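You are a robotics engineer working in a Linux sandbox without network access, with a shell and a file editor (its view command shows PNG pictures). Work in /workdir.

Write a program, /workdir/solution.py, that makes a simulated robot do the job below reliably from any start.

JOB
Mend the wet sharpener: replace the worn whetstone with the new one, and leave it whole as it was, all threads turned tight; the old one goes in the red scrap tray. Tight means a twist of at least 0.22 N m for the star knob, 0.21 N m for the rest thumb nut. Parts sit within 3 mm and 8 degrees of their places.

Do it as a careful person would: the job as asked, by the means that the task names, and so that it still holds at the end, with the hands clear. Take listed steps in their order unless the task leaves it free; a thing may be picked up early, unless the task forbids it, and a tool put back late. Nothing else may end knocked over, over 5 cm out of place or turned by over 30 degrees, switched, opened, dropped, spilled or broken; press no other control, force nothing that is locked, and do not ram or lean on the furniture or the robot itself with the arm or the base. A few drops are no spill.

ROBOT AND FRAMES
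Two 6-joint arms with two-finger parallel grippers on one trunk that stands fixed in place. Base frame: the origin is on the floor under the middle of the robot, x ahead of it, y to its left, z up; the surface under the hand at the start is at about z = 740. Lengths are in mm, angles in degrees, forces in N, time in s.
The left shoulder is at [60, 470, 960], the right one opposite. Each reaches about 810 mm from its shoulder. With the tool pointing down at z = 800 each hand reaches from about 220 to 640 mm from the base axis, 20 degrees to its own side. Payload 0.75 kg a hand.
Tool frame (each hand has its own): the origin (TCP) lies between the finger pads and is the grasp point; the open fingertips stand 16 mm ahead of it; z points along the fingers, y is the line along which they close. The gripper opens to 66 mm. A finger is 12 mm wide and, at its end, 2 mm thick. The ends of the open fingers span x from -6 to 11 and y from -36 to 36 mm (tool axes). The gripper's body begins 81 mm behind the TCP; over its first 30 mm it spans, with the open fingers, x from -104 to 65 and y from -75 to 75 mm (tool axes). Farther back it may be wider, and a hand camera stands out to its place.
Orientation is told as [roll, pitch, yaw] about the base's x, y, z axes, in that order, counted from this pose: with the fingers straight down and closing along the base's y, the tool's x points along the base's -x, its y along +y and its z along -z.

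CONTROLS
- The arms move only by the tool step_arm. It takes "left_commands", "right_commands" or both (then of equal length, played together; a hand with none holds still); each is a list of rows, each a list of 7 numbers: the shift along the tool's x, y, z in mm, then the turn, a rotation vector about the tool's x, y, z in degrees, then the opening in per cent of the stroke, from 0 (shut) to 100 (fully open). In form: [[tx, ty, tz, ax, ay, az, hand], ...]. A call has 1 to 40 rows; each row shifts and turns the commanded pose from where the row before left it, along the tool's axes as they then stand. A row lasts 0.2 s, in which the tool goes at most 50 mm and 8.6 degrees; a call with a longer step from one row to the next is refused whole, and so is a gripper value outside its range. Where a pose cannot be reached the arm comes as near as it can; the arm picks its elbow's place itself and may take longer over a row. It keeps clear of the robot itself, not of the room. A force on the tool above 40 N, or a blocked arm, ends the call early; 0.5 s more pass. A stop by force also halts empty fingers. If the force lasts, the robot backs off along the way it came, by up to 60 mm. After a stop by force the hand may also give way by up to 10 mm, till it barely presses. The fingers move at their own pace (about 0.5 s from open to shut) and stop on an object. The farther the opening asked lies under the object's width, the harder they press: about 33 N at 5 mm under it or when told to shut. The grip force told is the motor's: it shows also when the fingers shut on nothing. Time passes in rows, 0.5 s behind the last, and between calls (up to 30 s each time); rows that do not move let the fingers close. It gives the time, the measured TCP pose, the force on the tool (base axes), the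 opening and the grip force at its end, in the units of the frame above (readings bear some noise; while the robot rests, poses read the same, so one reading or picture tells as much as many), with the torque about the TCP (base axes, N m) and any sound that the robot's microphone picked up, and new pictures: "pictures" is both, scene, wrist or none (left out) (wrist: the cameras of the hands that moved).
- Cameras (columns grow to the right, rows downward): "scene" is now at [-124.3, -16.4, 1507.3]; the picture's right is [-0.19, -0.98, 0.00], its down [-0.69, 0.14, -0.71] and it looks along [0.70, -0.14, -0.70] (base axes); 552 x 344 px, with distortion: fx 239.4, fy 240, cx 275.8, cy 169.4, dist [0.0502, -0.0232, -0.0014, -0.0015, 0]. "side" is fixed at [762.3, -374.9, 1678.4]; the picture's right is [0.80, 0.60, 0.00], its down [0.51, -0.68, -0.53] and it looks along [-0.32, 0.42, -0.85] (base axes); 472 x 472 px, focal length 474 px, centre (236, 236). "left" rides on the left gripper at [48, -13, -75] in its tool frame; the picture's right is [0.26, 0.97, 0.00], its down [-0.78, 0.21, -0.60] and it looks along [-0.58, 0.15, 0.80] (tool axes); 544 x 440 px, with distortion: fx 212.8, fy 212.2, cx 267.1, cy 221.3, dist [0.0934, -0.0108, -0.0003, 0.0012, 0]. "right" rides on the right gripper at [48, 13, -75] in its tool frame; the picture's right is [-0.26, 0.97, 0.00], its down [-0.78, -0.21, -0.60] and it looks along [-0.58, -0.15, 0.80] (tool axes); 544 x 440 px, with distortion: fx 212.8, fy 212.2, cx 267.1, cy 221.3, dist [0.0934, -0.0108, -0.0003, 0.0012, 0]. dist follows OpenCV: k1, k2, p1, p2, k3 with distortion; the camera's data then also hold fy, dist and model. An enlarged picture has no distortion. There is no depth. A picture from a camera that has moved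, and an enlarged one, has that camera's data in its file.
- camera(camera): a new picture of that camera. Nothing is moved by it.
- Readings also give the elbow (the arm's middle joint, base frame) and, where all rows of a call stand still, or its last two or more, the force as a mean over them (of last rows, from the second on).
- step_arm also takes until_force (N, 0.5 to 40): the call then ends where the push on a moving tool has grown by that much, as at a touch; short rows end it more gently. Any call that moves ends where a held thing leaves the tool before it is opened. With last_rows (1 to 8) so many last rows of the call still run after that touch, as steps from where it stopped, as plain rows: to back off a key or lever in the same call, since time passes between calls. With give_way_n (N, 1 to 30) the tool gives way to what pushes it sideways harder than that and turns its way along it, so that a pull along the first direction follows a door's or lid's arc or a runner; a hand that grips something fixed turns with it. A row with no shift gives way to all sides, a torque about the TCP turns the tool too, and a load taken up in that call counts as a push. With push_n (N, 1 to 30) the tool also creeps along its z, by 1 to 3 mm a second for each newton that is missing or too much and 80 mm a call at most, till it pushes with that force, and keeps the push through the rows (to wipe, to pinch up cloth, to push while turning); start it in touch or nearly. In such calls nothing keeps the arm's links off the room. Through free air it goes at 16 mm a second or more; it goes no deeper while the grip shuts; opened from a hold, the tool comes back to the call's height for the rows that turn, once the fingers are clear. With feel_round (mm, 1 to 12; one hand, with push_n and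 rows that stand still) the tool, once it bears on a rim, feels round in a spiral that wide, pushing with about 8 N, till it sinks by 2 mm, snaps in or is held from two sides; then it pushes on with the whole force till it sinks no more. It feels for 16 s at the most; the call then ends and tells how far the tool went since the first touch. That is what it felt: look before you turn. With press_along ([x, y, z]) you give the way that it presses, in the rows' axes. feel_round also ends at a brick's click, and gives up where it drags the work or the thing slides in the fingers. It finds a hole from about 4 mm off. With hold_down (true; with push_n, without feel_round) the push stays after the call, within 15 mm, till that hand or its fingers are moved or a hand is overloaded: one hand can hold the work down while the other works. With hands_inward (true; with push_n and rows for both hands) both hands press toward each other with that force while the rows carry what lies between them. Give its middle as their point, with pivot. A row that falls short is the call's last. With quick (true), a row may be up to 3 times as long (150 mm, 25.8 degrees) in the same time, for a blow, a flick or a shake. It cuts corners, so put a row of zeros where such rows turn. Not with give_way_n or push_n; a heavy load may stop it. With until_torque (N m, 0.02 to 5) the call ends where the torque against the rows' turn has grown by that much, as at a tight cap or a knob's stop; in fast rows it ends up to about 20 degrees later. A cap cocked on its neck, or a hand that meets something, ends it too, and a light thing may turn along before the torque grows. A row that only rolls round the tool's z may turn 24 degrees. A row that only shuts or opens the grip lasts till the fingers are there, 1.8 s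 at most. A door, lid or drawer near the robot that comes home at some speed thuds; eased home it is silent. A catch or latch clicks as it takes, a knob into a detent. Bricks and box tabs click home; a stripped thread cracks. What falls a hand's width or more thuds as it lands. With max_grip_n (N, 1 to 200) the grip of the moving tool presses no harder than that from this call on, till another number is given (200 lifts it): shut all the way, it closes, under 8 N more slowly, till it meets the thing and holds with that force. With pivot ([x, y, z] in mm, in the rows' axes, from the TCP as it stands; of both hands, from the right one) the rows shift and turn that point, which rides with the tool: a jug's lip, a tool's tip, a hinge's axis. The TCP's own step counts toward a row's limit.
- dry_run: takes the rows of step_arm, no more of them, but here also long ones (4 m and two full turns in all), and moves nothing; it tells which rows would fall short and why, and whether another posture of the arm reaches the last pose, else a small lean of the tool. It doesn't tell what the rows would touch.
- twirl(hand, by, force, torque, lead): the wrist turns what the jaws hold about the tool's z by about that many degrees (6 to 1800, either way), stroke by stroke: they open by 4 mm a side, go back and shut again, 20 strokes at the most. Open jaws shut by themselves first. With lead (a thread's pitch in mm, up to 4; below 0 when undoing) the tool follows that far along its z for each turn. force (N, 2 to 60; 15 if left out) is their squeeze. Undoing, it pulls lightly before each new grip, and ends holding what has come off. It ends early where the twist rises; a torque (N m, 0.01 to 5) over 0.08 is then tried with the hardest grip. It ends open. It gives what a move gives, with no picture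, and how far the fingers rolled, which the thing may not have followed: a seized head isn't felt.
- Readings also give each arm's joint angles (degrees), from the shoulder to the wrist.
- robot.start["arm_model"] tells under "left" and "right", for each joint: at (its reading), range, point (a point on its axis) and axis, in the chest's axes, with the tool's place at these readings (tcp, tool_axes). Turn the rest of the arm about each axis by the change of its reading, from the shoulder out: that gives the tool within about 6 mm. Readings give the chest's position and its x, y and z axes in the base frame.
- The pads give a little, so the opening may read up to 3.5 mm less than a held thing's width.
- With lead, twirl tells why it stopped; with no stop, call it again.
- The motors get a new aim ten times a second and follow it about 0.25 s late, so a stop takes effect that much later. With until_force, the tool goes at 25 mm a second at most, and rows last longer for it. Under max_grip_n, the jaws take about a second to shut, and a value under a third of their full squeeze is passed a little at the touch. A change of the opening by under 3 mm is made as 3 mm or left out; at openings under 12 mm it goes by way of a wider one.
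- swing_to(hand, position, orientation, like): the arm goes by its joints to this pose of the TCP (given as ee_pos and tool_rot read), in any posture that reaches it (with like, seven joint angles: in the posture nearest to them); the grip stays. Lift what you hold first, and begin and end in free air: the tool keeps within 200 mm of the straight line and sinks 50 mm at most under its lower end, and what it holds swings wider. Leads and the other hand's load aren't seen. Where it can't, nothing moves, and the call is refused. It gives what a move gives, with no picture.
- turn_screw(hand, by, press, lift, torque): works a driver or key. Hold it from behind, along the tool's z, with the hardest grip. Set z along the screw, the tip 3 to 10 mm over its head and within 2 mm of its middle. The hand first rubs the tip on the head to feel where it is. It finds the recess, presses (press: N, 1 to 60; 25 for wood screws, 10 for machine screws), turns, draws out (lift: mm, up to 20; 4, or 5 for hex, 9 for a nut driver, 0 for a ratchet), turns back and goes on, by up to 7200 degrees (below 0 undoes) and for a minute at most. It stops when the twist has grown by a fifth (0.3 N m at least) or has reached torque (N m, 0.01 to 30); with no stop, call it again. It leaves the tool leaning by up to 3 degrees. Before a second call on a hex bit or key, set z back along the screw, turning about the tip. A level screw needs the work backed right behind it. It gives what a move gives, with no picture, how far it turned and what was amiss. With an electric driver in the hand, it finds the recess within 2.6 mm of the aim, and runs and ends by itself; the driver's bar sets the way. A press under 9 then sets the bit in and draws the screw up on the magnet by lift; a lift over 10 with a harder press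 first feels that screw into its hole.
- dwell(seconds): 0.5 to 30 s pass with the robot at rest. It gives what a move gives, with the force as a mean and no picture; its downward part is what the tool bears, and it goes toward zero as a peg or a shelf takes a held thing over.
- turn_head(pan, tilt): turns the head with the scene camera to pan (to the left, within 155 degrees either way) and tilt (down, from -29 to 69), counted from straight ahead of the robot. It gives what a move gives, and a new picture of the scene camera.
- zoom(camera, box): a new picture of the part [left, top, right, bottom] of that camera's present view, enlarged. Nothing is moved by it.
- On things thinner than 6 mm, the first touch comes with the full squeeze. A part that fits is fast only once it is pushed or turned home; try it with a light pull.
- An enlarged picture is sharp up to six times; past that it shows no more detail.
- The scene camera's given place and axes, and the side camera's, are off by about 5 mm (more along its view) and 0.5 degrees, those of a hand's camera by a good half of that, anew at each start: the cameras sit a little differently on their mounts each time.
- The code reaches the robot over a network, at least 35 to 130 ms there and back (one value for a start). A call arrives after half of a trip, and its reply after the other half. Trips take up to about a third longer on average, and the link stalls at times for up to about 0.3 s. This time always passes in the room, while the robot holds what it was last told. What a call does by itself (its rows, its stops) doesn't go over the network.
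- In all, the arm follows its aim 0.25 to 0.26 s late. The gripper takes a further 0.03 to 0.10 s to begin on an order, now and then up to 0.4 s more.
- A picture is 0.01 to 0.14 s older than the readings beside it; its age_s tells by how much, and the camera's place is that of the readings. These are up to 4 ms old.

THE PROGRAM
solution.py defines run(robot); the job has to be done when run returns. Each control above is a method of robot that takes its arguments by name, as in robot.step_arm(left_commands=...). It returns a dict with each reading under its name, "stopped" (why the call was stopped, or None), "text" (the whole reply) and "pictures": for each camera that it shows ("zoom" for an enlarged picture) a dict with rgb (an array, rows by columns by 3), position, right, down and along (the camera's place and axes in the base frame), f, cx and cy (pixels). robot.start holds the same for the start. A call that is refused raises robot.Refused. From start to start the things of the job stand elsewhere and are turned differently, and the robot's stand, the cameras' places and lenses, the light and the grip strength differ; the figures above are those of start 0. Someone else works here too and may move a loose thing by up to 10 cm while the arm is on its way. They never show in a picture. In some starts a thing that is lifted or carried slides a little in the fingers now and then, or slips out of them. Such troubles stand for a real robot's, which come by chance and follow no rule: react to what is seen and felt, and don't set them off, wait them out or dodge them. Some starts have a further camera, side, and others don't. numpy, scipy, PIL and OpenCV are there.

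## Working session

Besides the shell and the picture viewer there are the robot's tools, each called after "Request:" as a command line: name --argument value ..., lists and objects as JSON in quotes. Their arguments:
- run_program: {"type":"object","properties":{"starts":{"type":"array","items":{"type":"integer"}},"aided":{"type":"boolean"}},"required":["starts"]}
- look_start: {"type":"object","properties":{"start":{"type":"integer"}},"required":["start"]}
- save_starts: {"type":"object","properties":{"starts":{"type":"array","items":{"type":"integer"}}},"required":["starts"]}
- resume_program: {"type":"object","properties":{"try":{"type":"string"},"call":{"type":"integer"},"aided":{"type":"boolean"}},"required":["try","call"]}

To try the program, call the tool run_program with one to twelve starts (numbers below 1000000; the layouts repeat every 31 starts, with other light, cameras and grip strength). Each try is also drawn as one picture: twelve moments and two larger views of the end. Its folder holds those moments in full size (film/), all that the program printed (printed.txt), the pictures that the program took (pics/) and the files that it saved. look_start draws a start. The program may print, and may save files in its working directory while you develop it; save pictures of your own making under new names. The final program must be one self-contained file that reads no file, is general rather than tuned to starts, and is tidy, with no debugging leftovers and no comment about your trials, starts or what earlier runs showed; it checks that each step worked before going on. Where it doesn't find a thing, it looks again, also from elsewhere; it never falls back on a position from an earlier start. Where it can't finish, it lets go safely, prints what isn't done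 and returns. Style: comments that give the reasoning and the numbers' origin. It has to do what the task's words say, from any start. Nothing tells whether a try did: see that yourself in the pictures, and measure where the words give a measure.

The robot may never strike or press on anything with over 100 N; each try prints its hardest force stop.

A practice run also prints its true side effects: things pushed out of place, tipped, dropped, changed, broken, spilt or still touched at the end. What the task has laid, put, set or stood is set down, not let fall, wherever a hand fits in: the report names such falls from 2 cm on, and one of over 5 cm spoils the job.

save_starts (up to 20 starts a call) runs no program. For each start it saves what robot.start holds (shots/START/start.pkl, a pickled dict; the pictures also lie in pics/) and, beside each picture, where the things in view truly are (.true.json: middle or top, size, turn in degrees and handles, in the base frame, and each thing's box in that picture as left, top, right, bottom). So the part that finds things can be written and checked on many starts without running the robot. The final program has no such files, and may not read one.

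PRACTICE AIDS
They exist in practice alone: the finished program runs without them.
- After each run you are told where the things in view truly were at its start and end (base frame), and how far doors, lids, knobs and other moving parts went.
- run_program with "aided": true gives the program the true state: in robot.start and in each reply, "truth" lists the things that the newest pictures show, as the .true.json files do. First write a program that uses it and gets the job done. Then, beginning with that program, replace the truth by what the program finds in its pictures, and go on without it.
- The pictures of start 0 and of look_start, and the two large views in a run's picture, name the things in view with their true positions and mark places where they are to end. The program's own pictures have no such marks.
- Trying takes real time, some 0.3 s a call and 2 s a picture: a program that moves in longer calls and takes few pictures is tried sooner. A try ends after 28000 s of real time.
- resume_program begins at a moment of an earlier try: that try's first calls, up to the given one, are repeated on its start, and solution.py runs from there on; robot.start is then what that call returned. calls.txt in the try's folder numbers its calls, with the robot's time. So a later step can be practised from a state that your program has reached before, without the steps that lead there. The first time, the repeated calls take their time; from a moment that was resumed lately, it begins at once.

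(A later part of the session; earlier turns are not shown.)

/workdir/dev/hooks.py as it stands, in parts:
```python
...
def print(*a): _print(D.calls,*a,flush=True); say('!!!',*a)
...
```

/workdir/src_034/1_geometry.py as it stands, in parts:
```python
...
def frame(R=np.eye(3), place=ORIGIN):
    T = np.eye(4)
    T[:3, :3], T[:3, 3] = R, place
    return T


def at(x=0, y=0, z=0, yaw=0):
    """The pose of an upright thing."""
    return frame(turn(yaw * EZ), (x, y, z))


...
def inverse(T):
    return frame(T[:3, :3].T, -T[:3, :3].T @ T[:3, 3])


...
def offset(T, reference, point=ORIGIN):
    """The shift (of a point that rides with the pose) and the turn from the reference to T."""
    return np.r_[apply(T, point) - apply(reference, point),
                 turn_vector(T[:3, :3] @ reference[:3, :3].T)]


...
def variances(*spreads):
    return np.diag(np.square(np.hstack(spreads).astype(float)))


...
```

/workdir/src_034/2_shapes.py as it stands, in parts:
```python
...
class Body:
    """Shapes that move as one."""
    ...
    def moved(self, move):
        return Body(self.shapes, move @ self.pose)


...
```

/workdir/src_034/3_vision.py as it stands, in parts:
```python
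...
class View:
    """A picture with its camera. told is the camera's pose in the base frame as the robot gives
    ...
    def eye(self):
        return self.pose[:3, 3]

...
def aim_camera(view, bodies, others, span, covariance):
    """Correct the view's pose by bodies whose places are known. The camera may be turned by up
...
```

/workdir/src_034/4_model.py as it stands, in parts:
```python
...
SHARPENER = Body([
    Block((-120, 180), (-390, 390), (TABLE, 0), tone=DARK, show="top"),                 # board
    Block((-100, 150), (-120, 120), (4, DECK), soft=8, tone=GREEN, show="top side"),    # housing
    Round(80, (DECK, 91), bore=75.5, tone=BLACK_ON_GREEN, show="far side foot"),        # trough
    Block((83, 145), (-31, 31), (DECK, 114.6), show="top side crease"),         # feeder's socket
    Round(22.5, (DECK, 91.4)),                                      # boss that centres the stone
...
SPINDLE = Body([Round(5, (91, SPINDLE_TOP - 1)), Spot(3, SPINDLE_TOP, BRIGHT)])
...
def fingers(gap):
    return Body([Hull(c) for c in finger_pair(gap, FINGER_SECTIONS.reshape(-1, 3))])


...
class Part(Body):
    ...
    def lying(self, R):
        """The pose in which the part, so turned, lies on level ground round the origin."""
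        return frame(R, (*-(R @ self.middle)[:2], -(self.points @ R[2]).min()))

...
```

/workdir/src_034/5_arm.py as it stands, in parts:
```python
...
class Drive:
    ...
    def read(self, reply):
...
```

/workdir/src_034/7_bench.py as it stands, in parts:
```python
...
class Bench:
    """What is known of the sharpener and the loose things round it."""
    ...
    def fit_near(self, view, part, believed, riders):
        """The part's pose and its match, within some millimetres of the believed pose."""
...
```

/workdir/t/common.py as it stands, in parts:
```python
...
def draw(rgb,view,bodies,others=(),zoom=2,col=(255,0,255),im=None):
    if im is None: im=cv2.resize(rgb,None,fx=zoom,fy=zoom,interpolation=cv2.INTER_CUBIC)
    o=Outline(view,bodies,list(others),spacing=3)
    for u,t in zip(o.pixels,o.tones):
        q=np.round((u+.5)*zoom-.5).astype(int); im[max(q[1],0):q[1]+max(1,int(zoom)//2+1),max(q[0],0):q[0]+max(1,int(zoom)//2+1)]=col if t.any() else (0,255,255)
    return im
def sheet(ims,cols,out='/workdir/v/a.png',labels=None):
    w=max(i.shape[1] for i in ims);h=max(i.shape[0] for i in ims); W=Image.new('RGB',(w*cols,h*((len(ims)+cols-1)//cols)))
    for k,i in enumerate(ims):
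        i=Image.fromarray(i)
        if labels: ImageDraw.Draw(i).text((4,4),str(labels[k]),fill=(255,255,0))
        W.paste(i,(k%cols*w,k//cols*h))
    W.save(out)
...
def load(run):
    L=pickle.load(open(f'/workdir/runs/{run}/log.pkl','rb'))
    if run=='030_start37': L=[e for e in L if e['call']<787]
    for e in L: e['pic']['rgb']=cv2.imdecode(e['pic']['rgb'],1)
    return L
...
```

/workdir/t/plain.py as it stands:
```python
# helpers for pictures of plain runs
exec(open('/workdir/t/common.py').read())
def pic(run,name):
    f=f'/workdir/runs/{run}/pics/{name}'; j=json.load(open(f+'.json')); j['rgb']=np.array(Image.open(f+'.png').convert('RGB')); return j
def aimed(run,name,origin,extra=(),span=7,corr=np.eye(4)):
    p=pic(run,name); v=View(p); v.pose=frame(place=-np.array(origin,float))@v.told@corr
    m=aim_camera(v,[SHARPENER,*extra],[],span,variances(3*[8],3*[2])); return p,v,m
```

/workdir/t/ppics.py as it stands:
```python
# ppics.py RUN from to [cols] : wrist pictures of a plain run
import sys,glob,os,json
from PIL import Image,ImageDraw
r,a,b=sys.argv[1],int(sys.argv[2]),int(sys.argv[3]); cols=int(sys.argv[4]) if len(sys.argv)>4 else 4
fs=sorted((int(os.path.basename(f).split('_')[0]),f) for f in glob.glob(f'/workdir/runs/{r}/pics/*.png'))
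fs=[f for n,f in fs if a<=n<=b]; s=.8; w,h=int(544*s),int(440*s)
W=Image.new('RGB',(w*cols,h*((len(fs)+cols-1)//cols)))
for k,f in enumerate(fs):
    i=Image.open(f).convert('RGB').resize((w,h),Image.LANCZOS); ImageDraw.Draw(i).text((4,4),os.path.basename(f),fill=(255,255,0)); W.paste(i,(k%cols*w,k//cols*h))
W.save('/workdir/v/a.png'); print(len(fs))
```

View /workdir/v/a.png

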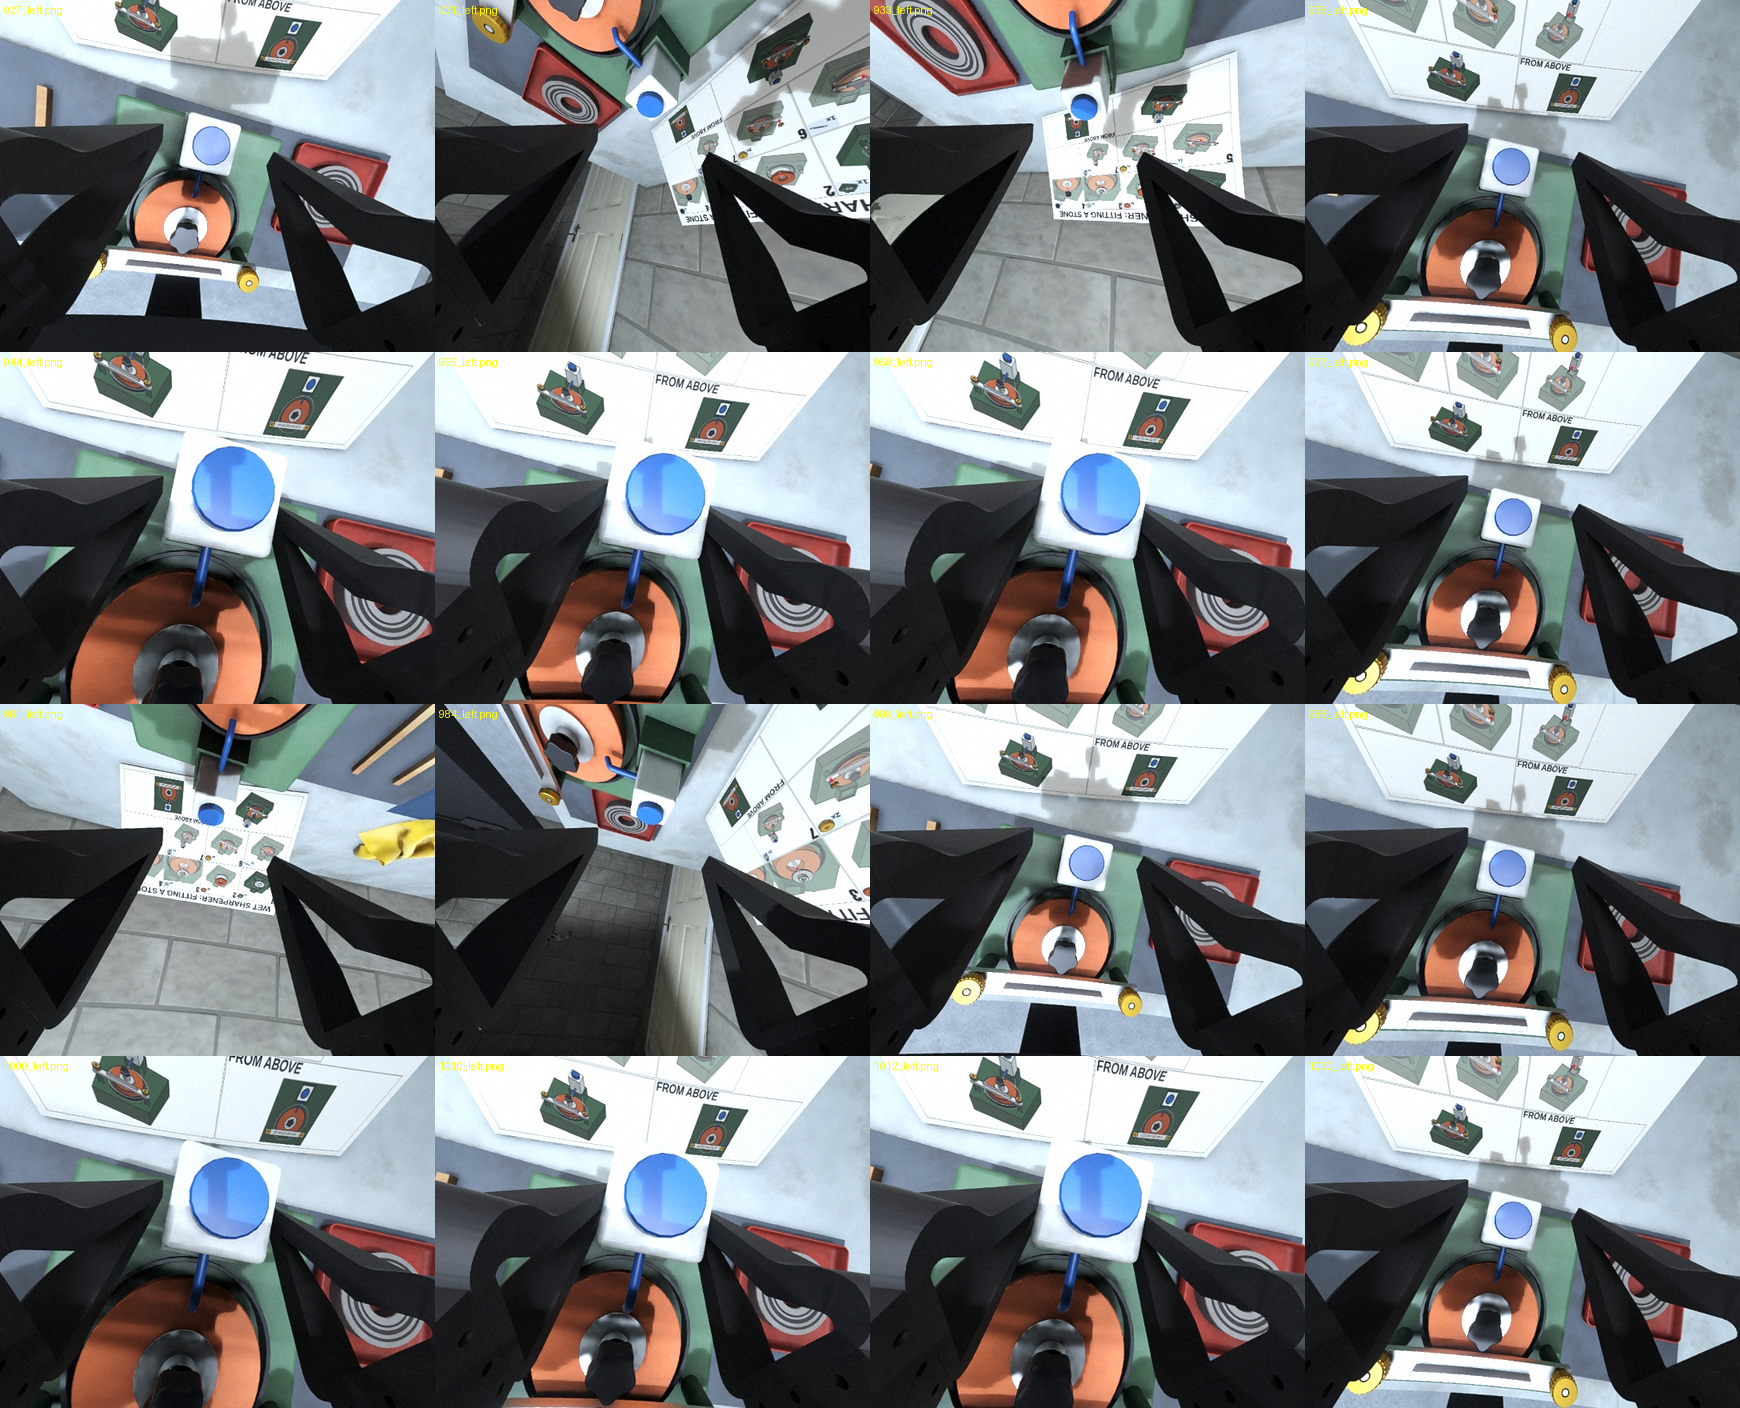

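```bash
cd /workdir && cat >> t/plain.py <<'EOF'
MOUNT={'left':frame(np.array([[0.26,0.97,0],[-0.78,0.21,-0.6],[-0.58,0.15,0.8]]).T,(48,-13,-75)),'right':frame(np.array([[-0.26,0.97,0],[-0.78,-0.21,-0.6],[-0.58,-0.15,0.8]]).T,(48,13,-75))}
def looked(run,name,o,b,gap,corr=np.eye(4),span=7):
    p=pic(run,name); v=View(p); v.pose=frame(place=-np.array(o,float))@v.told@corr
    R=lambda:[fingers(gap).moved(v.pose@inverse(MOUNT[name.split('_')[1]]))]
    m=aim_camera(v,[SHARPENER,SPINDLE],R()+b.lying(None),span,variances(3*[8],3*[2]))
    m=aim_camera(v,[SHARPENER,SPINDLE],R()+b.lying(None),0,variances(3*[3],3*[1]))
    return p,v,m,R()
EOF
cat > /tmp/a.py <<'EOF'
exec(open('/workdir/t/plain.py').read())
run='034_start115'; o=(415,50,752); b=Bench(None); b.tray.pose=at(70,-275); ims=[]
for n in ['927','931','933','935','977','981','984','986','988','1030']:
    p,v,m,R=looked(run,n+'_left',o,b,64)
    pose,f=b.fit_near(v,b.feeder,b.feeder.seat,R); print(n,round(m.share,2),m.count,'feeder',round(f.share,2),f.count,offset(pose,b.feeder.seat),np.sqrt(np.diag(f.covariance)))
    if n in('927','931','977','984','1030'): ims.append(draw(p['rgb'],v,[SHARPENER,Body(b.feeder.shapes,pose)],R,zoom=3)[0:900,400:1200])
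sheet(ims,3)
EOF
python3 /tmp/a.py; for r in runs/03[123]_*; do awk '/===== 18 /{f=1} f&&/seen drip/{t=$0} END{print t}' $r/dbg.txt; done
```

```text
927 0.7 214 feeder 0.94 91 [-0.21  0.09 -0.46  0.57 -0.47  0.25] [0.44 0.42 1.7  0.42 0.42 0.5 ]
931 0.8 172 feeder 0.96 76 [-0.07 -0.11 -1.36  0.2   0.28  0.54] [0.41 0.44 1.09 0.7  0.58 0.72]
933 0.9 161 feeder 0.85 66 [ 0.01 -0.14 -0.43  0.46  0.11  0.2 ] [0.47 0.39 1.12 0.52 0.77 0.64]
935 0.74 215 feeder 0.96 105 [-0.22  0.28 -1.7   0.13 -0.52  0.03] [0.45 0.41 1.64 0.4  0.44 0.48]
977 0.93 261 feeder 1.0 105 [-0.12  0.16 -3.02 -0.37 -0.28 -0.04] [0.45 0.42 1.59 0.41 0.45 0.48]
981 0.87 154 feeder 0.81 68 [ 0.01  0.06 -0.48 -0.52  0.22 -1.58] [0.49 0.42 0.87 0.43 0.86 0.72]
984 0.98 175 feeder 0.98 86 [-0.45  0.02 -0.26  0.09 -0.21 -0.04] [0.38 0.48 0.76 0.79 0.4  0.76]
986 0.82 244 feeder 0.94 87 [-0.05  0.38 -0.84 -0.1   0.05 -0.53] [0.45 0.43 1.84 0.44 0.43 0.53]
988 0.89 251 feeder 1.0 102 [-0.14  0.3  -3.05 -0.71 -0.37 -0.17] [0.45 0.42 1.66 0.41 0.45 0.5 ]
1030 0.72 212 feeder 0.96 105 [-0.25  0.27 -2.11  0.04 -0.76 -0.5 ] [0.45 0.41 1.62 0.4  0.45 0.48]
 835   seen drip feeder 1.0 81 [114.06  -0.08 102.14] err [-0.8 -0.2 -0.6] yaw -0.0/0.0 tilt 0.4/0
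 876   seen drip feeder 1.0 80 [113.87   0.13 102.61] err [-0.3  0.5 -0.3] yaw -0.2/0.0 tilt 0.5/0
 799   seen drip feeder 1.0 79 [113.87  -0.11 102.18] err [-0.3  0.6 -0.8] yaw 0.1/0.0 tilt 0.4/0
 846   seen drip feeder 1.0 87 [114.07  -0.11 102.3 ] err [-0.6  0.7 -0.3] yaw -0.4/0.0 tilt 0.8/0
 868   seen drip feeder 1.0 86 [114.01   0.05 103.14] err [-0.9 -0.8  0.4] yaw 0.2/0.0 tilt 0.3/0
 846   seen drip feeder 1.0 104 [113.86  -0.12 103.42] err [-0.2 -0.   0.5] yaw -0.1/0.0 tilt 0.2/0
1039   seen drip feeder 0.99 70 [113.38  -0.61 102.03] err [-0.9 -2.5 -1.7] yaw -1.6/-2.0 tilt 3.1/0
 838   seen drip feeder 0.99 78 [114.12   0.12 101.89] err [-0.6 -0.7 -0.8] yaw -0.1/0.0 tilt 0.6/0
 852   seen drip feeder 1.0 88 [113.8   -0.06 103.22] err [ 0.7 -0.2  0.3] yaw 0.3/0.0 tilt 0.3/0
 832   seen drip feeder 1.0 79 [114.05  -0.13 102.01] err [-0.8  0.4 -0.7] yaw 0.1/0.0 tilt 0.7/0














 890   seen drip feeder 1.0 105 [114.     0.13 100.31] err [-0.9  0.5 -2.5] yaw -0.5/0.0 tilt 0.3/0


 926   seen drip feeder 0.96 115 [114.08  -0.1  101.79] err [ 0.4 -0.3 -0.9] yaw 0.1/0.0 tilt 0.5/0
 942   seen drip feeder 0.96 91 [113.82   0.25 102.49] err [ 0.1 -0.4 -0.2] yaw -0.2/0.0 tilt 0.6/0
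 908   seen drip feeder 0.96 91 [113.83  -0.21 102.26] err [-0.8  0.4 -0.4] yaw 0.2/0.0 tilt 0.8/0



 930   seen drip feeder 0.98 99 [113.85  -0.19 101.85] err [-0.9  0.5 -0.8] yaw 0.3/0.0 tilt 0.6/0
```

View /workdir/v/a.png

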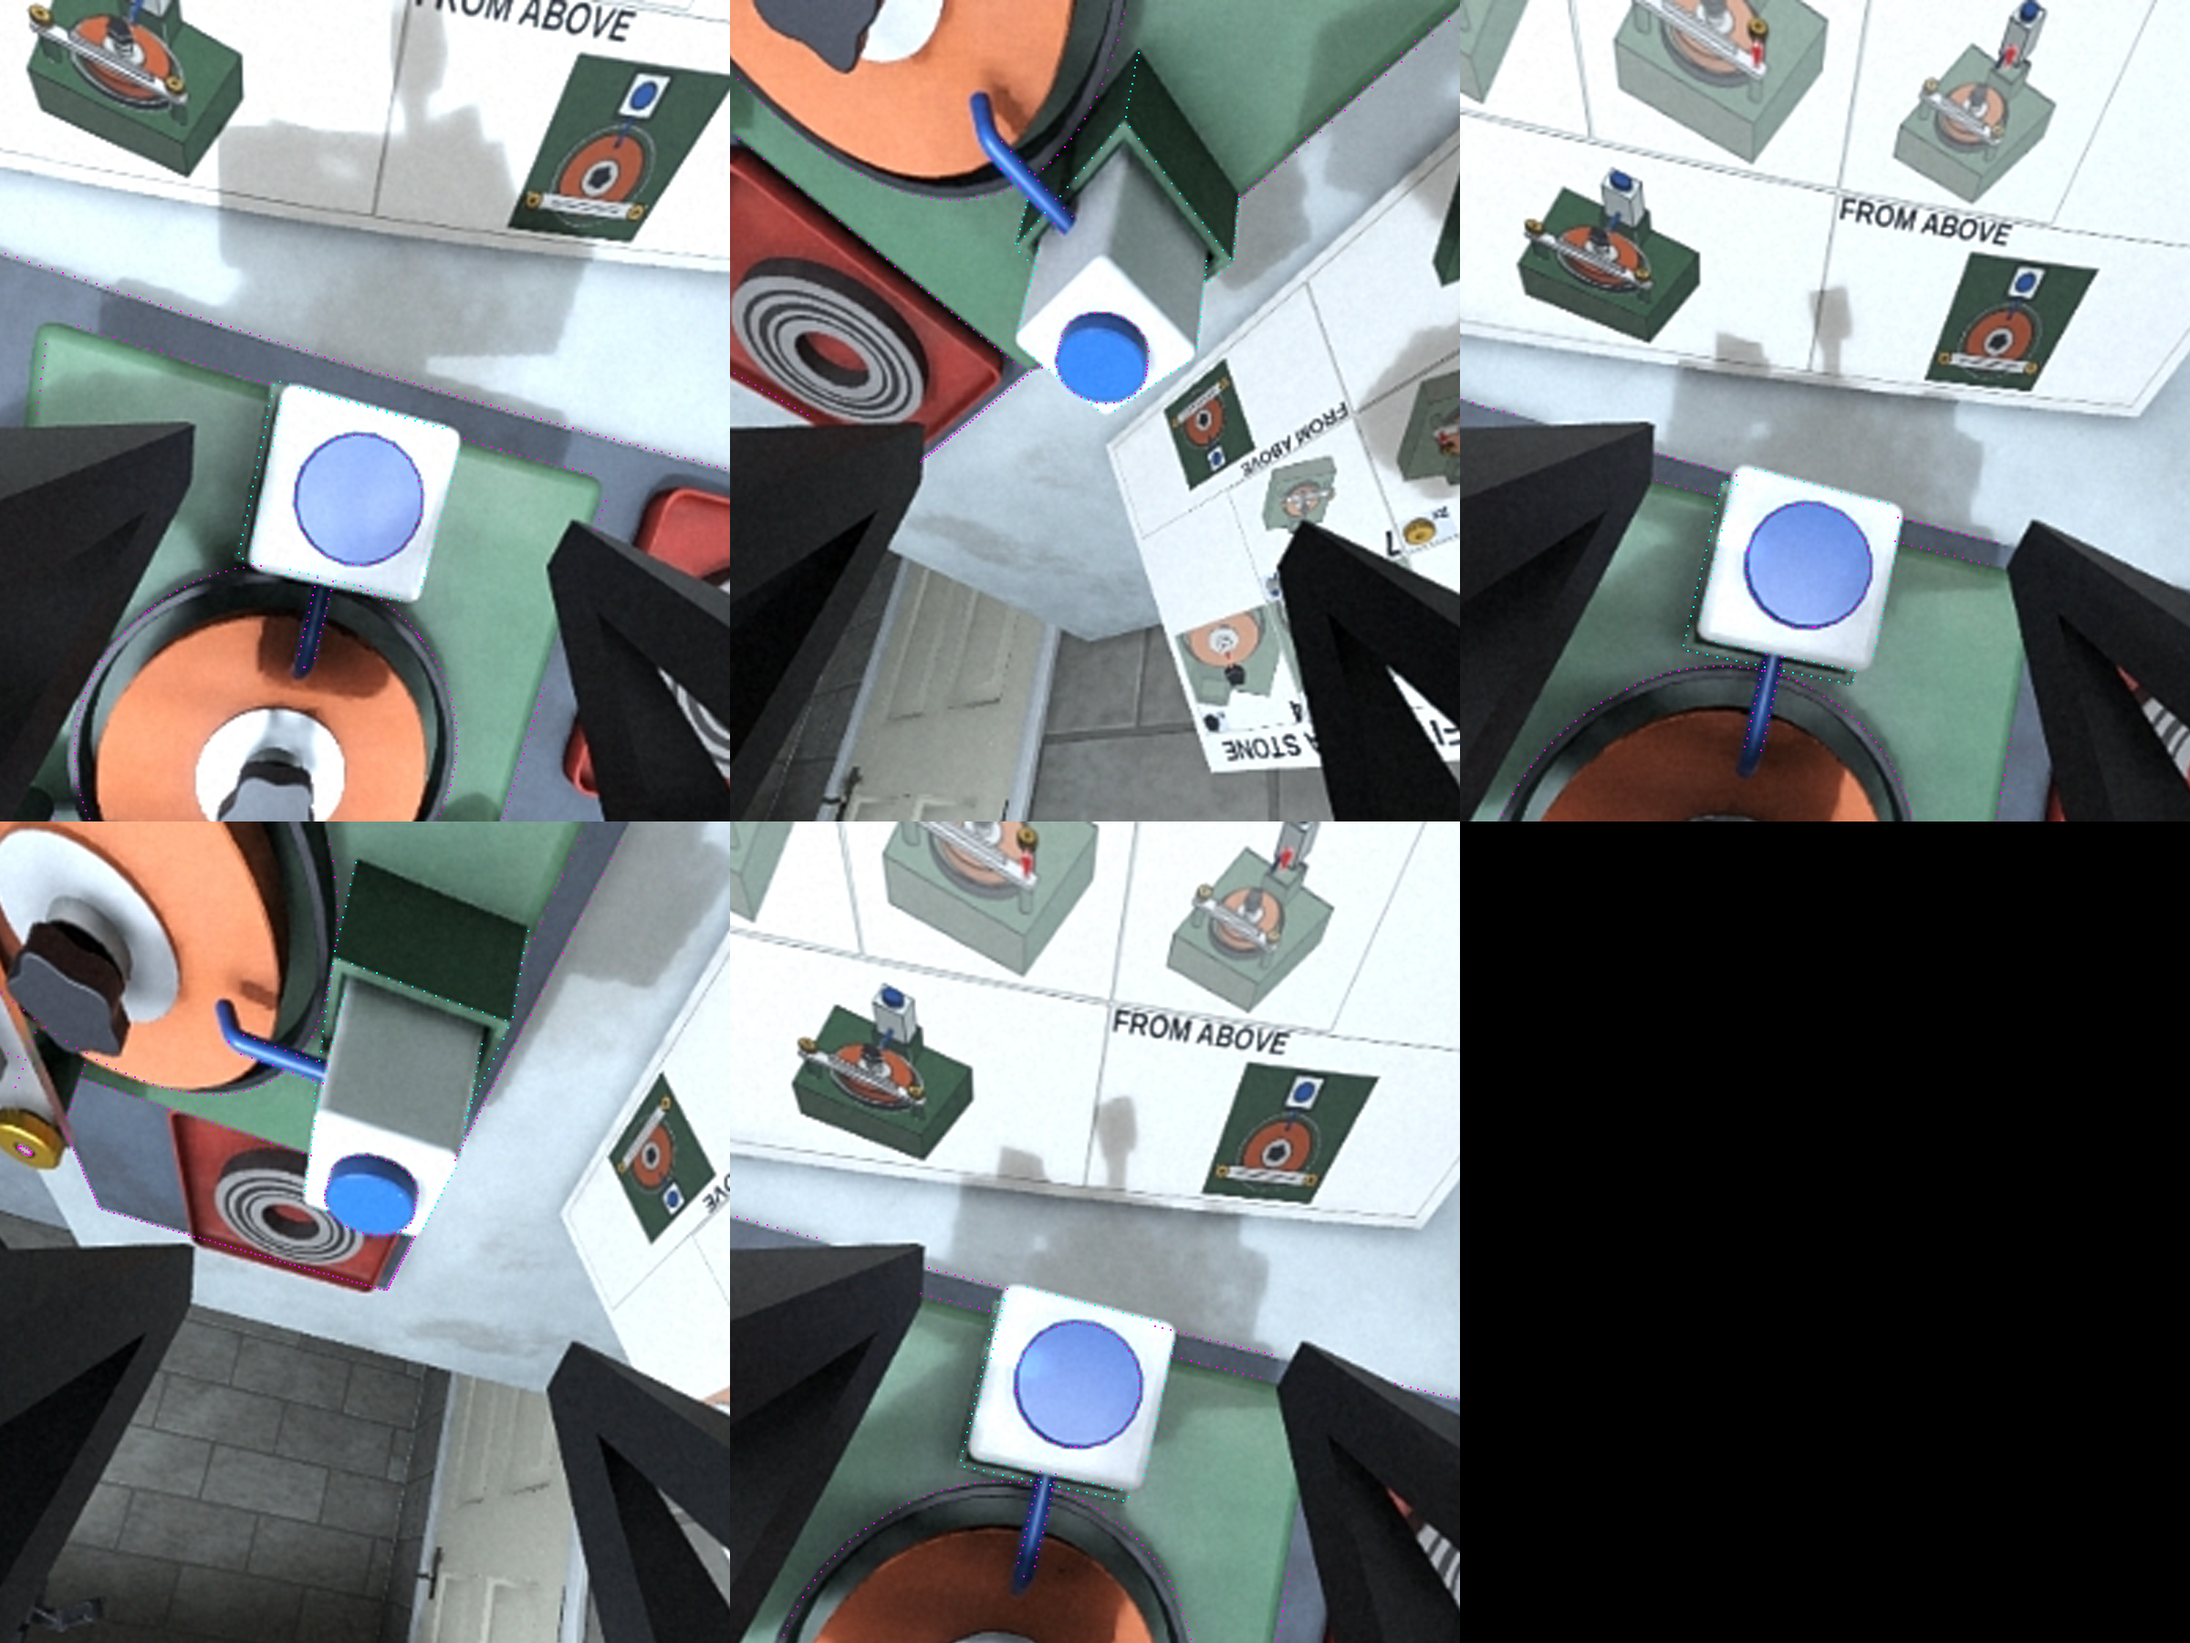

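```bash
cd /workdir && ls runs/034_start112/pics | grep png | sort -n | tr '\n' ' '; echo; ls runs/034_start106/pics | grep png | sort -n | tr '\n' ' '; python3 t/ppics.py 034_start106 165 345
```

```text
000_left.png 000_right.png 000_scene.png 000_side.png 005_scene.png 006_zoom.png 007_zoom.png 008_zoom.png 010_zoom.png 012_zoom.png 015_left.png 018_left.png 021_left.png 025_right.png 028_right.png 031_right.png 034_right.png 046_right.png 059_right.png 077_right.png 080_right.png 085_right.png 142_right.png 145_right.png 150_right.png 165_right.png 177_right.png 179_right.png 183_right.png 245_right.png 247_right.png 251_right.png 262_right.png 273_right.png 276_right.png 280_right.png 294_right.png 306_right.png 309_right.png 319_right.png 321_right.png 323_right.png 329_right.png 392_right.png 394_right.png 398_right.png 409_right.png 418_right.png 422_right.png 426_right.png 442_right.png 454_right.png 457_right.png 461_right.png 470_right.png 484_right.png 487_left.png 491_left.png 500_left.png 510_left.png 514_right.png 519_right.png 528_right.png 530_right.png 542_right.png 545_right.png 550_right.png 558_right.png 560_right.png 576_right.png 579_right.png 584_right.png 592_right.png 594_right.png 604_right.png 606_right.png 611_right.png 665_right.png 668_right.png 673_right.png 680_right.png 684_right.png 702_right.png 705_right.png 709_right.png 719_right.png 721_right.png 735_right.png 737_right.png 741_right.png 805_right.png 808_right.png 812_right.png 821_right.png 823_right.png 834_right.png 836_right.png 841_right.png 904_right.png 907_right.png 916_right.png 924_right.png 926_right.png 946_right.png 
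000_left.png 000_right.png 000_scene.png 000_side.png 005_scene.png 006_zoom.png 007_zoom.png 008_zoom.png 010_zoom.png 012_zoom.png 015_left.png 018_left.png 021_left.png 025_right.png 028_right.png 032_right.png 037_left.png 039_left.png 051_left.png 071_left.png 089_left.png 093_left.png 097_left.png 154_left.png 156_left.png 160_left.png 171_left.png 183_left.png 187_right.png 191_right.png 215_right.png 217_right.png 219_right.png 224_right.png 280_right.png 282_right.png 284_right.png 289_right.png 299_right.png 311_right.png 314_left.png 318_left.png 334_left.png 348_left.png 350_left.png 355_left.png 437_left.png 439_left.png 443_left.png 453_left.png 463_left.png 466_left.png 471_left.png 486_left.png 497_left.png 501_right.png 505_right.png 517_right.png 519_right.png 522_right.png 527_right.png 537_right.png 550_right.png 553_left.png 558_left.png 567_left.png 569_left.png 581_left.png 584_left.png 588_left.png 596_left.png 598_left.png 614_left.png 617_left.png 621_left.png 635_left.png 637_left.png 648_left.png 650_left.png 655_left.png 729_left.png 733_left.png 737_left.png 744_left.png 746_left.png 762_left.png 765_right.png 769_right.png 777_right.png 779_right.png 787_right.png 798_right.png 800_right.png 804_right.png 861_right.png 864_left.png 869_left.png 876_left.png 878_left.png 889_left.png 891_left.png 895_left.png 964_left.png 966_left.png 975_left.png 983_left.png 986_left.png 999_left.png 1017_left.png 17
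```

View /workdir/v/a.png

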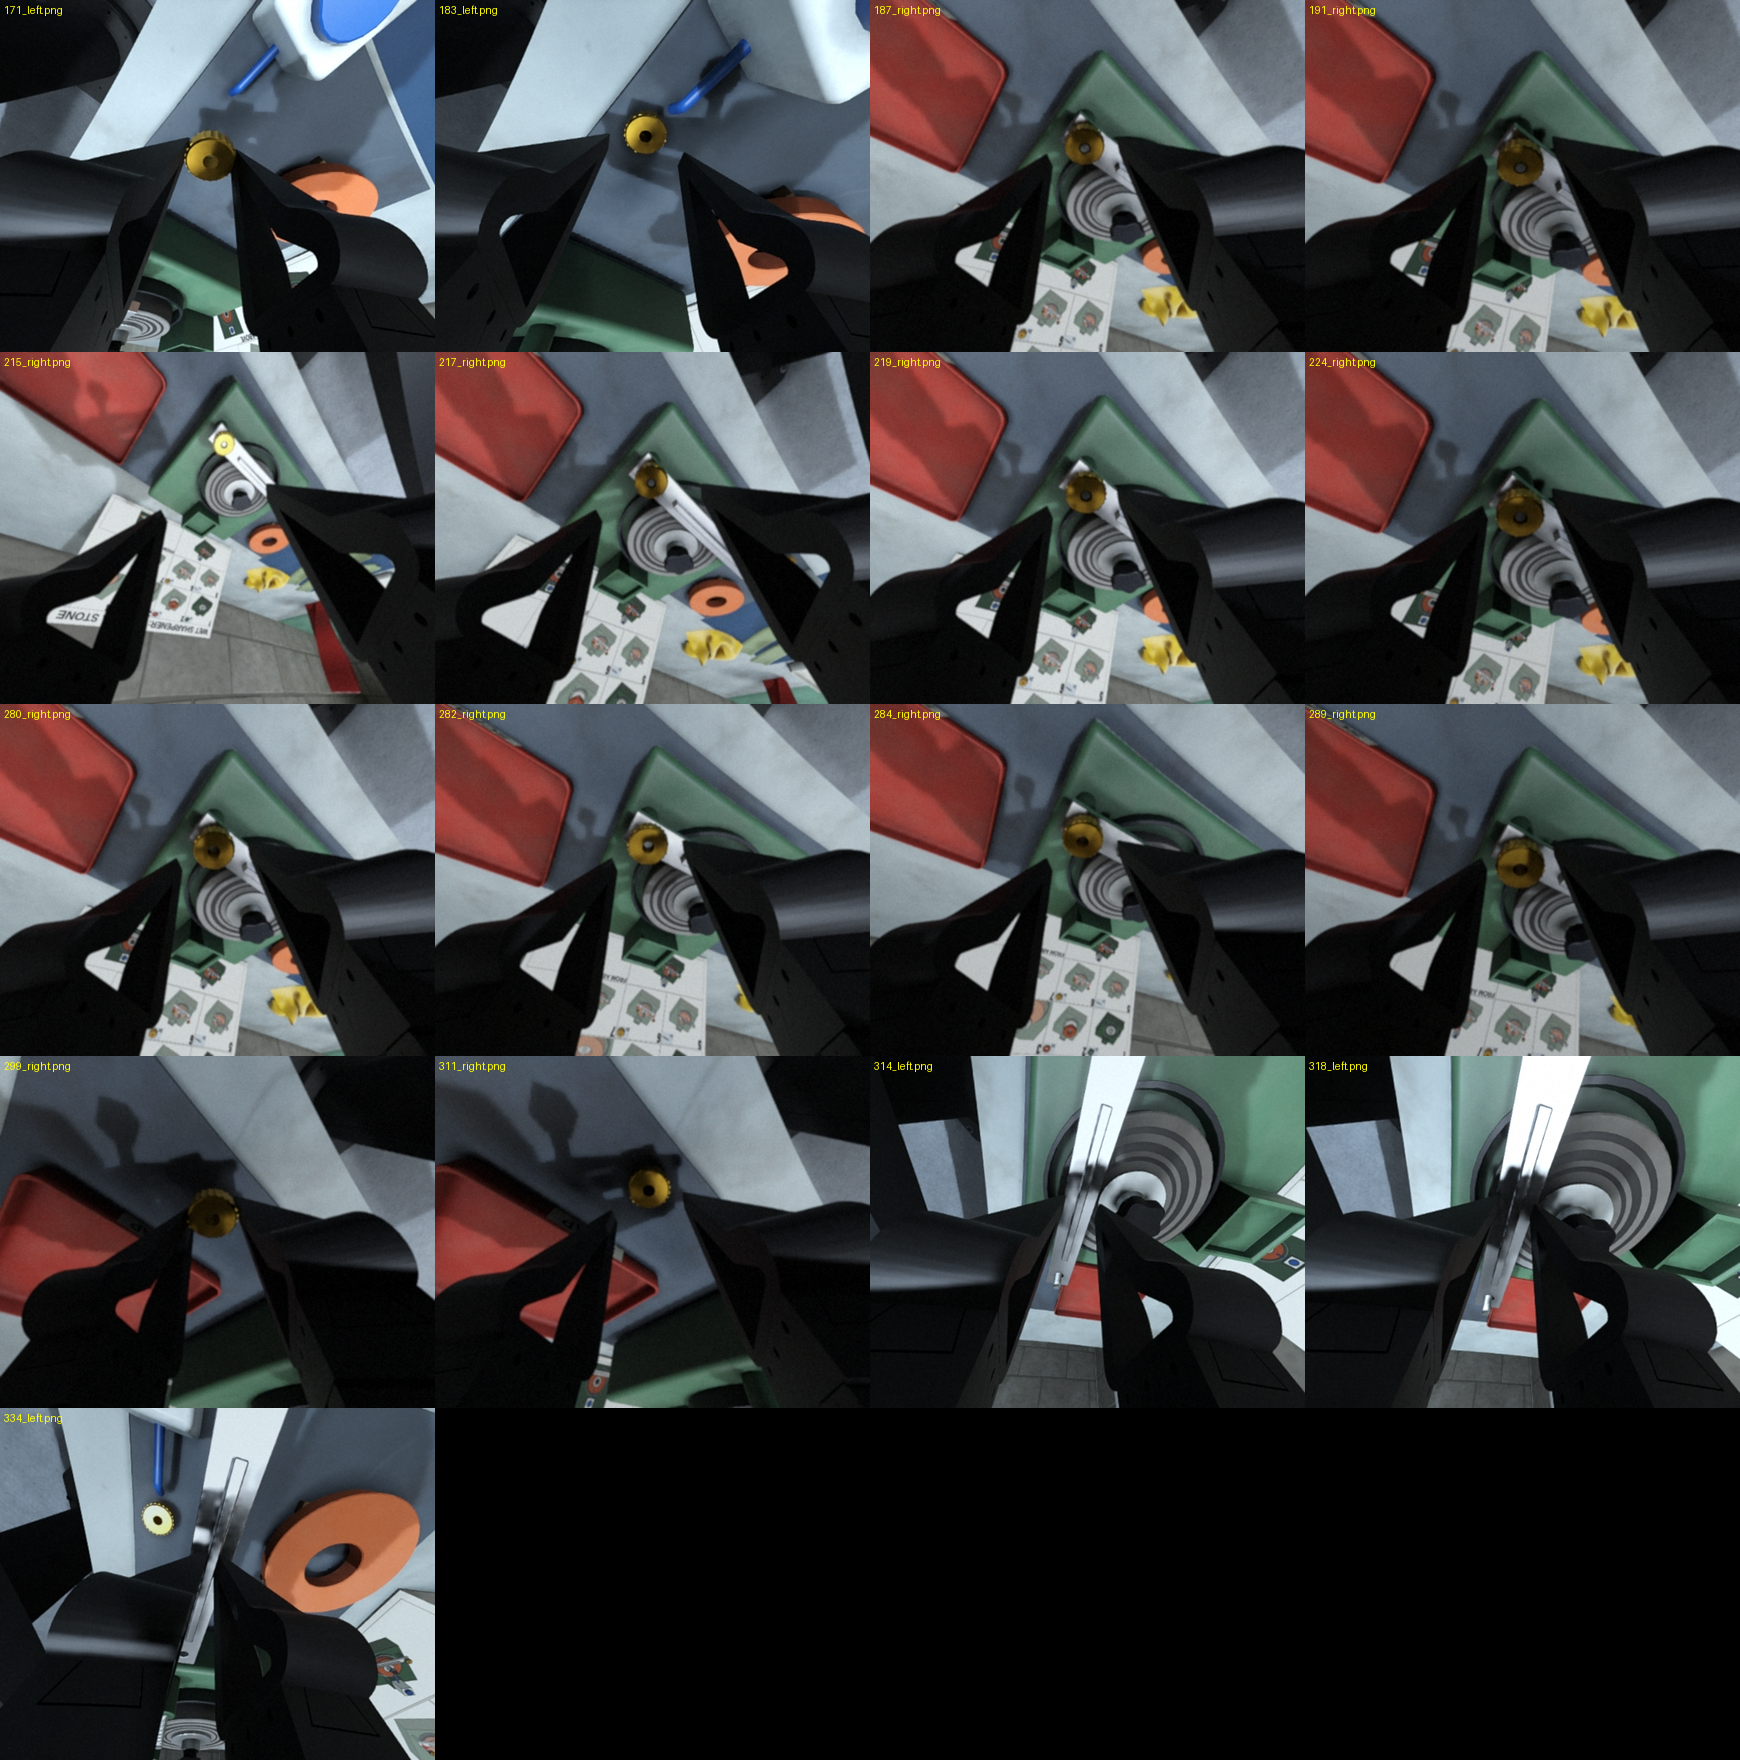

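```bash
cd /workdir && cat > t/dur.py <<'EOF'
import sys
L=[l.split() for l in open(f'/workdir/runs/{sys.argv[1]}/calls.txt')]; a,b=int(sys.argv[2]),int(sys.argv[3])
print(' '.join(f"{L[k][0]}:{float(L[k][1])-float(L[k-1][1]):.1f}" for k in range(a,b)))
EOF
python3 t/dur.py 034_start106 155 225; echo; python3 t/dur.py 034_start112 262 305; python3 - <<'EOF'
import json
for r,ns in (('106',['187','191','215','219','224']),('112',['309','319','321','323','329'])):
    for n in ns:
        j=json.load(open(f'/workdir/runs/034_start{r}/pics/{n}_right.json')); print(r,n,j['position'],j['along'])
EOF
grep -h "holds the hand\|came down on" runs/0[23]*/printed.txt | sort | uniq -c; grep -h "settle [5-9]" runs/03[123]*/dbg.txt | head -40
```

```text
156:1.8 157:0.8 158:1.9 159:0.8 160:1.0 161:2.9 162:1.0 163:3.0 164:1.0 165:0.8 166:0.8 167:0.9 168:3.0 169:1.0 170:3.8 171:3.0 172:2.8 173:2.8 174:2.8 175:1.0 176:1.3 177:7.0 178:0.8 179:4.1 180:0.9 181:1.5 182:0.8 183:1.1 184:0.8 185:1.8 186:2.0 187:0.9 188:2.0 189:0.8 190:0.9 191:1.0 192:3.0 193:0.9 194:3.0 195:0.8 196:0.8 197:1.0 198:3.0 199:1.0 200:2.9 201:1.0 202:0.8 203:0.8 204:1.0 205:3.0 206:1.0 207:2.9 208:0.8 209:1.0 210:3.0 211:1.0 212:3.1 213:0.7 214:1.0 215:3.0 216:1.0 217:3.0 218:0.8 219:0.7 220:0.8 221:0.8 222:1.0 223:3.0 224:0.9 225:3.0

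263:1.9 264:2.0 265:0.7 266:5.5 267:0.8 268:0.9 269:0.7 270:1.6 271:1.9 272:1.2 273:1.1 274:1.0 275:1.3 276:1.9 277:0.8 278:3.2 279:0.8 280:6.1 281:0.8 282:0.9 283:1.8 284:2.0 285:1.7 286:0.8 287:2.0 288:0.8 289:1.4 290:3.1 291:0.9 292:3.0 293:0.7 294:1.0 295:2.9 296:1.0 297:3.0 298:0.8 299:0.7 300:0.8 301:1.4 302:3.0 303:0.9 304:3.0 305:0.7
106 187 [338.9, -135.9, 999.4] [0.3915, 0.36, -0.8468]
106 191 [338.9, -135.7, 974.2] [0.3954, 0.3546, -0.8473]
106 215 [329.9, -181.7, 1131.0] [0.4498, 0.5276, -0.7207]
106 219 [341.9, -134.4, 998.7] [0.4026, 0.3656, -0.8392]
106 224 [340.3, -135.1, 973.7] [0.4001, 0.3645, -0.8408]
112 309 [416.3, -169.8, 999.8] [0.5446, 0.2543, -0.7992]
112 319 [378.3, -186.7, 1119.0] [0.6923, 0.2743, -0.6675]
112 321 [416.1, -138.3, 1019.0] [0.5803, -0.1143, -0.8063]
112 323 [418.6, -170.8, 999.9] [0.5492, 0.2617, -0.7937]
112 329 [418.2, -169.8, 970.5] [0.5516, 0.2616, -0.792]
      1 249 Trying to take off the right thumb nut: something holds the hand back.
      1 256 Trying to take off the right thumb nut: something holds the hand back.
      1 262 Trying to take off the right thumb nut: something holds the hand back.
      1 268 Trying to take off the right thumb nut: something holds the hand back.
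      1 274 Trying to take off the right thumb nut: something holds the hand back.
      1 280 Trying to let go: something holds the hand back.
      1 286 Trying to let go: something holds the hand back.
      1 292 Trying to let go: something holds the hand back.
      1 298 Trying to let go: something holds the hand back.
      1 304 Trying to let go: something holds the hand back.
      1 310 Trying to let go: something holds the hand back.
      1 419 Trying to fit the new stone: something holds the hand back.
      1 476 Trying to fit the new stone: something holds the hand back.
      1 522 Trying to fit the new stone: something holds the hand back.
      1 528 Trying to fit the new stone: something holds the hand back.
      1 75 Trying to take off the drip feeder: something holds the hand back.
      2 Trying to put the worn stone in the scrap tray: something holds the hand back.
      6 Trying to put the worn stone in the scrap tray: the fingers came down on something.
      1 Trying to take off the drip feeder: something holds the hand back.
      1 Trying to take off the drip feeder: the fingers came down on something.
      1 Trying to take off the right thumb nut: something holds the hand back.
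      1 Trying to take off the star knob: the fingers came down on something.
 103   settle 7 tol 1.0 [ 1.96 -0.02  1.89] -> [-0.57  0.45  0.17  0.15  0.04  0.06]
 439   settle 6 tol 1.5 [ 2.99 -1.6  -9.52] -> [ 0.1  -0.76 -1.39 -0.23 -0.12  0.02]
 269   settle 5 tol 1.0 [-2.04 -1.5   0.01] -> [-0.58  0.16 -0.08  0.01  0.07  0.11]
 552   settle 6 tol 1.0 [ 1.78 -1.41  1.58] -> [-0.01  0.15 -1.52 -0.09  0.    0.05]
 817   settle 5 tol 0.9 [-1.05  0.77 -4.  ] -> [-0.6  -0.45 -0.09 -0.05  0.13 -0.07]
 276   settle 6 tol 1.5 [-2.6  -0.48 -6.67] -> [ 0.58  0.31 -0.41  0.19 -0.1   0.06]
 463   settle 5 tol 0.9 [ 0.87 -0.6  -3.64] -> [-0.4   0.56  0.01  0.09  0.1   0.22]
 533   settle 8 tol 1.0 [1.65 0.43 3.85] -> [ 1.3   0.74  5.76  0.27 -0.32 -0.02]
 564   settle 5 tol 1.0 [-1.63 -2.25 -6.75] -> [ 0.15 -0.11 -1.81 -0.19  0.13  0.13]
 611   settle 6 tol 0.8 [-1.34  0.12  0.65] -> [-0.4  -0.25  0.57 -0.08  0.1   0.03]
 852   settle 5 tol 0.8 [1.88 0.31 0.42] -> [ 0.14 -0.53 -0.1   0.03  0.05 -0.08]
 197   settle 5 tol 1.0 [ 0.43  3.09 -1.77] -> [ 0.01  0.48 -0.67  0.02  0.04  0.21]
 418   settle 8 tol 0.9 [ 0.96 -0.52 -1.41] -> [-0.17  0.26 -0.68 -0.01  0.03 -0.01]
 468   settle 8 tol 0.9 [ 0.54  0.96 -2.9 ] -> [-1.16 -0.57 -0.46  0.05  0.29  0.28]
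 105   settle 5 tol 1.0 [-0.49  1.19 -3.85] -> [-0.8  -0.6  -1.43 -0.19  0.2   0.17]
 424   settle 5 tol 0.8 [ 1.89  0.84 -3.84] -> [ 0.49 -0.18 -0.47 -0.09 -0.12 -0.11]
 560   settle 5 tol 1.0 [ 1.   -0.18  0.97] -> [-0.09  0.16  0.38 -0.01  0.01  0.04]
 651   settle 5 tol 1.0 [-0.42  1.55  0.84] -> [-0.08  0.02  0.32 -0.01  0.08  0.07]
 697   settle 7 tol 1.0 [ 2.12  0.64 -0.38] -> [-0.34 -0.33  0.   -0.06  0.14 -0.09]
 737   settle 6 tol 0.8 [-0.23 -1.95 -1.17] -> [-0.07 -0.31 -1.27 -0.23  0.17  0.1 ]
 783   settle 8 tol 1.0 [34.54  4.31  5.56] -> [ 0.64  0.46  4.74  0.67 -0.51 -0.08]
 949   settle 7 tol 0.8 [-0.55 -0.29 -2.22] -> [-0.56 -0.21  0.39 -0.16  0.17 -0.03]
1023   settle 8 tol 0.8 [0.98 0.52 0.19] -> [-0.4  -0.85 -0.91 -0.05  0.13 -0.07]
 618   settle 5 tol 1.5 [-1.18 -0.63 -9.8 ] -> [-0.38 -0.11 -0.44  0.09  0.15 -0.1 ]
 428   settle 5 tol 1.5 [ 1.73  0.37 -4.77] -> [-0.34 -0.4  -1.4   0.05 -0.27  0.29]
 436   settle 5 tol 0.9 [-0.33 -1.31 -7.78] -> [-0.75 -0.01 -0.65  0.09  0.06 -0.03]
 536   settle 7 tol 1.0 [1.65 0.77 1.85] -> [ 0.55  0.71  0.18  0.12 -0.24  0.03]
 155   settle 5 tol 1.0 [-0.1   1.06 -2.08] -> [ 0.57  0.53  1.24  0.05 -0.1   0.06]
 433   settle 8 tol 1.5 [ -0.36  -2.44 -10.83] -> [-1.31  1.41 -2.94  0.44  0.21 -0.21]
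 468   settle 5 tol 1.5 [ 0.87  0.79 -7.41] -> [ 0.19  0.   -0.35  0.1  -0.07  0.01]
  39   settle 6 tol 0.9 [-0.62 -0.01 -4.69] -> [-0.32 -0.67 -0.2  -0.17  0.12 -0.13]
 806   settle 6 tol 0.8 [-0.88  1.07 -1.17] -> [ 0.11 -0.2   0.52 -0.03 -0.02  0.  ]
 282   settle 5 tol 1.0 [1.21 1.58 3.69] -> [ 0.18  0.34 -1.32 -0.03 -0.03  0.02]
 321   settle 8 tol 1.0 [-1.    1.32  2.2 ] -> [-0.79 -0.41 -1.55 -0.12  0.15  0.03]
 248   settle 8 tol 0.9 [ 0.27  1.03 -6.09] -> [ 0.1  -0.38  0.75  0.01 -0.15  0.  ]
  81   settle 5 tol 1.0 [ 0.08  1.38 -2.37] -> [-0.54  0.56 -0.64  0.01 -0.06  0.25]
 101   settle 5 tol 1.0 [0.29 1.33 1.33] -> [-0.46 -0.31  1.61 -0.18  0.1   0.17]
 237   settle 5 tol 1.0 [ 0.64  2.62 -0.54] -> [ 0.31 -0.17 -0.16 -0.08 -0.14 -0.01]
 129   settle 8 tol 0.9 [-1.1  -0.91 -2.82] -> [-0.09  1.36  0.28  0.24 -0.26  0.1 ]
 146   settle 5 tol 1.0 [ -2.19  -3.52 -13.94] -> [ 0.25 -0.91 -1.24 -0.15  0.02 -0.01]
```

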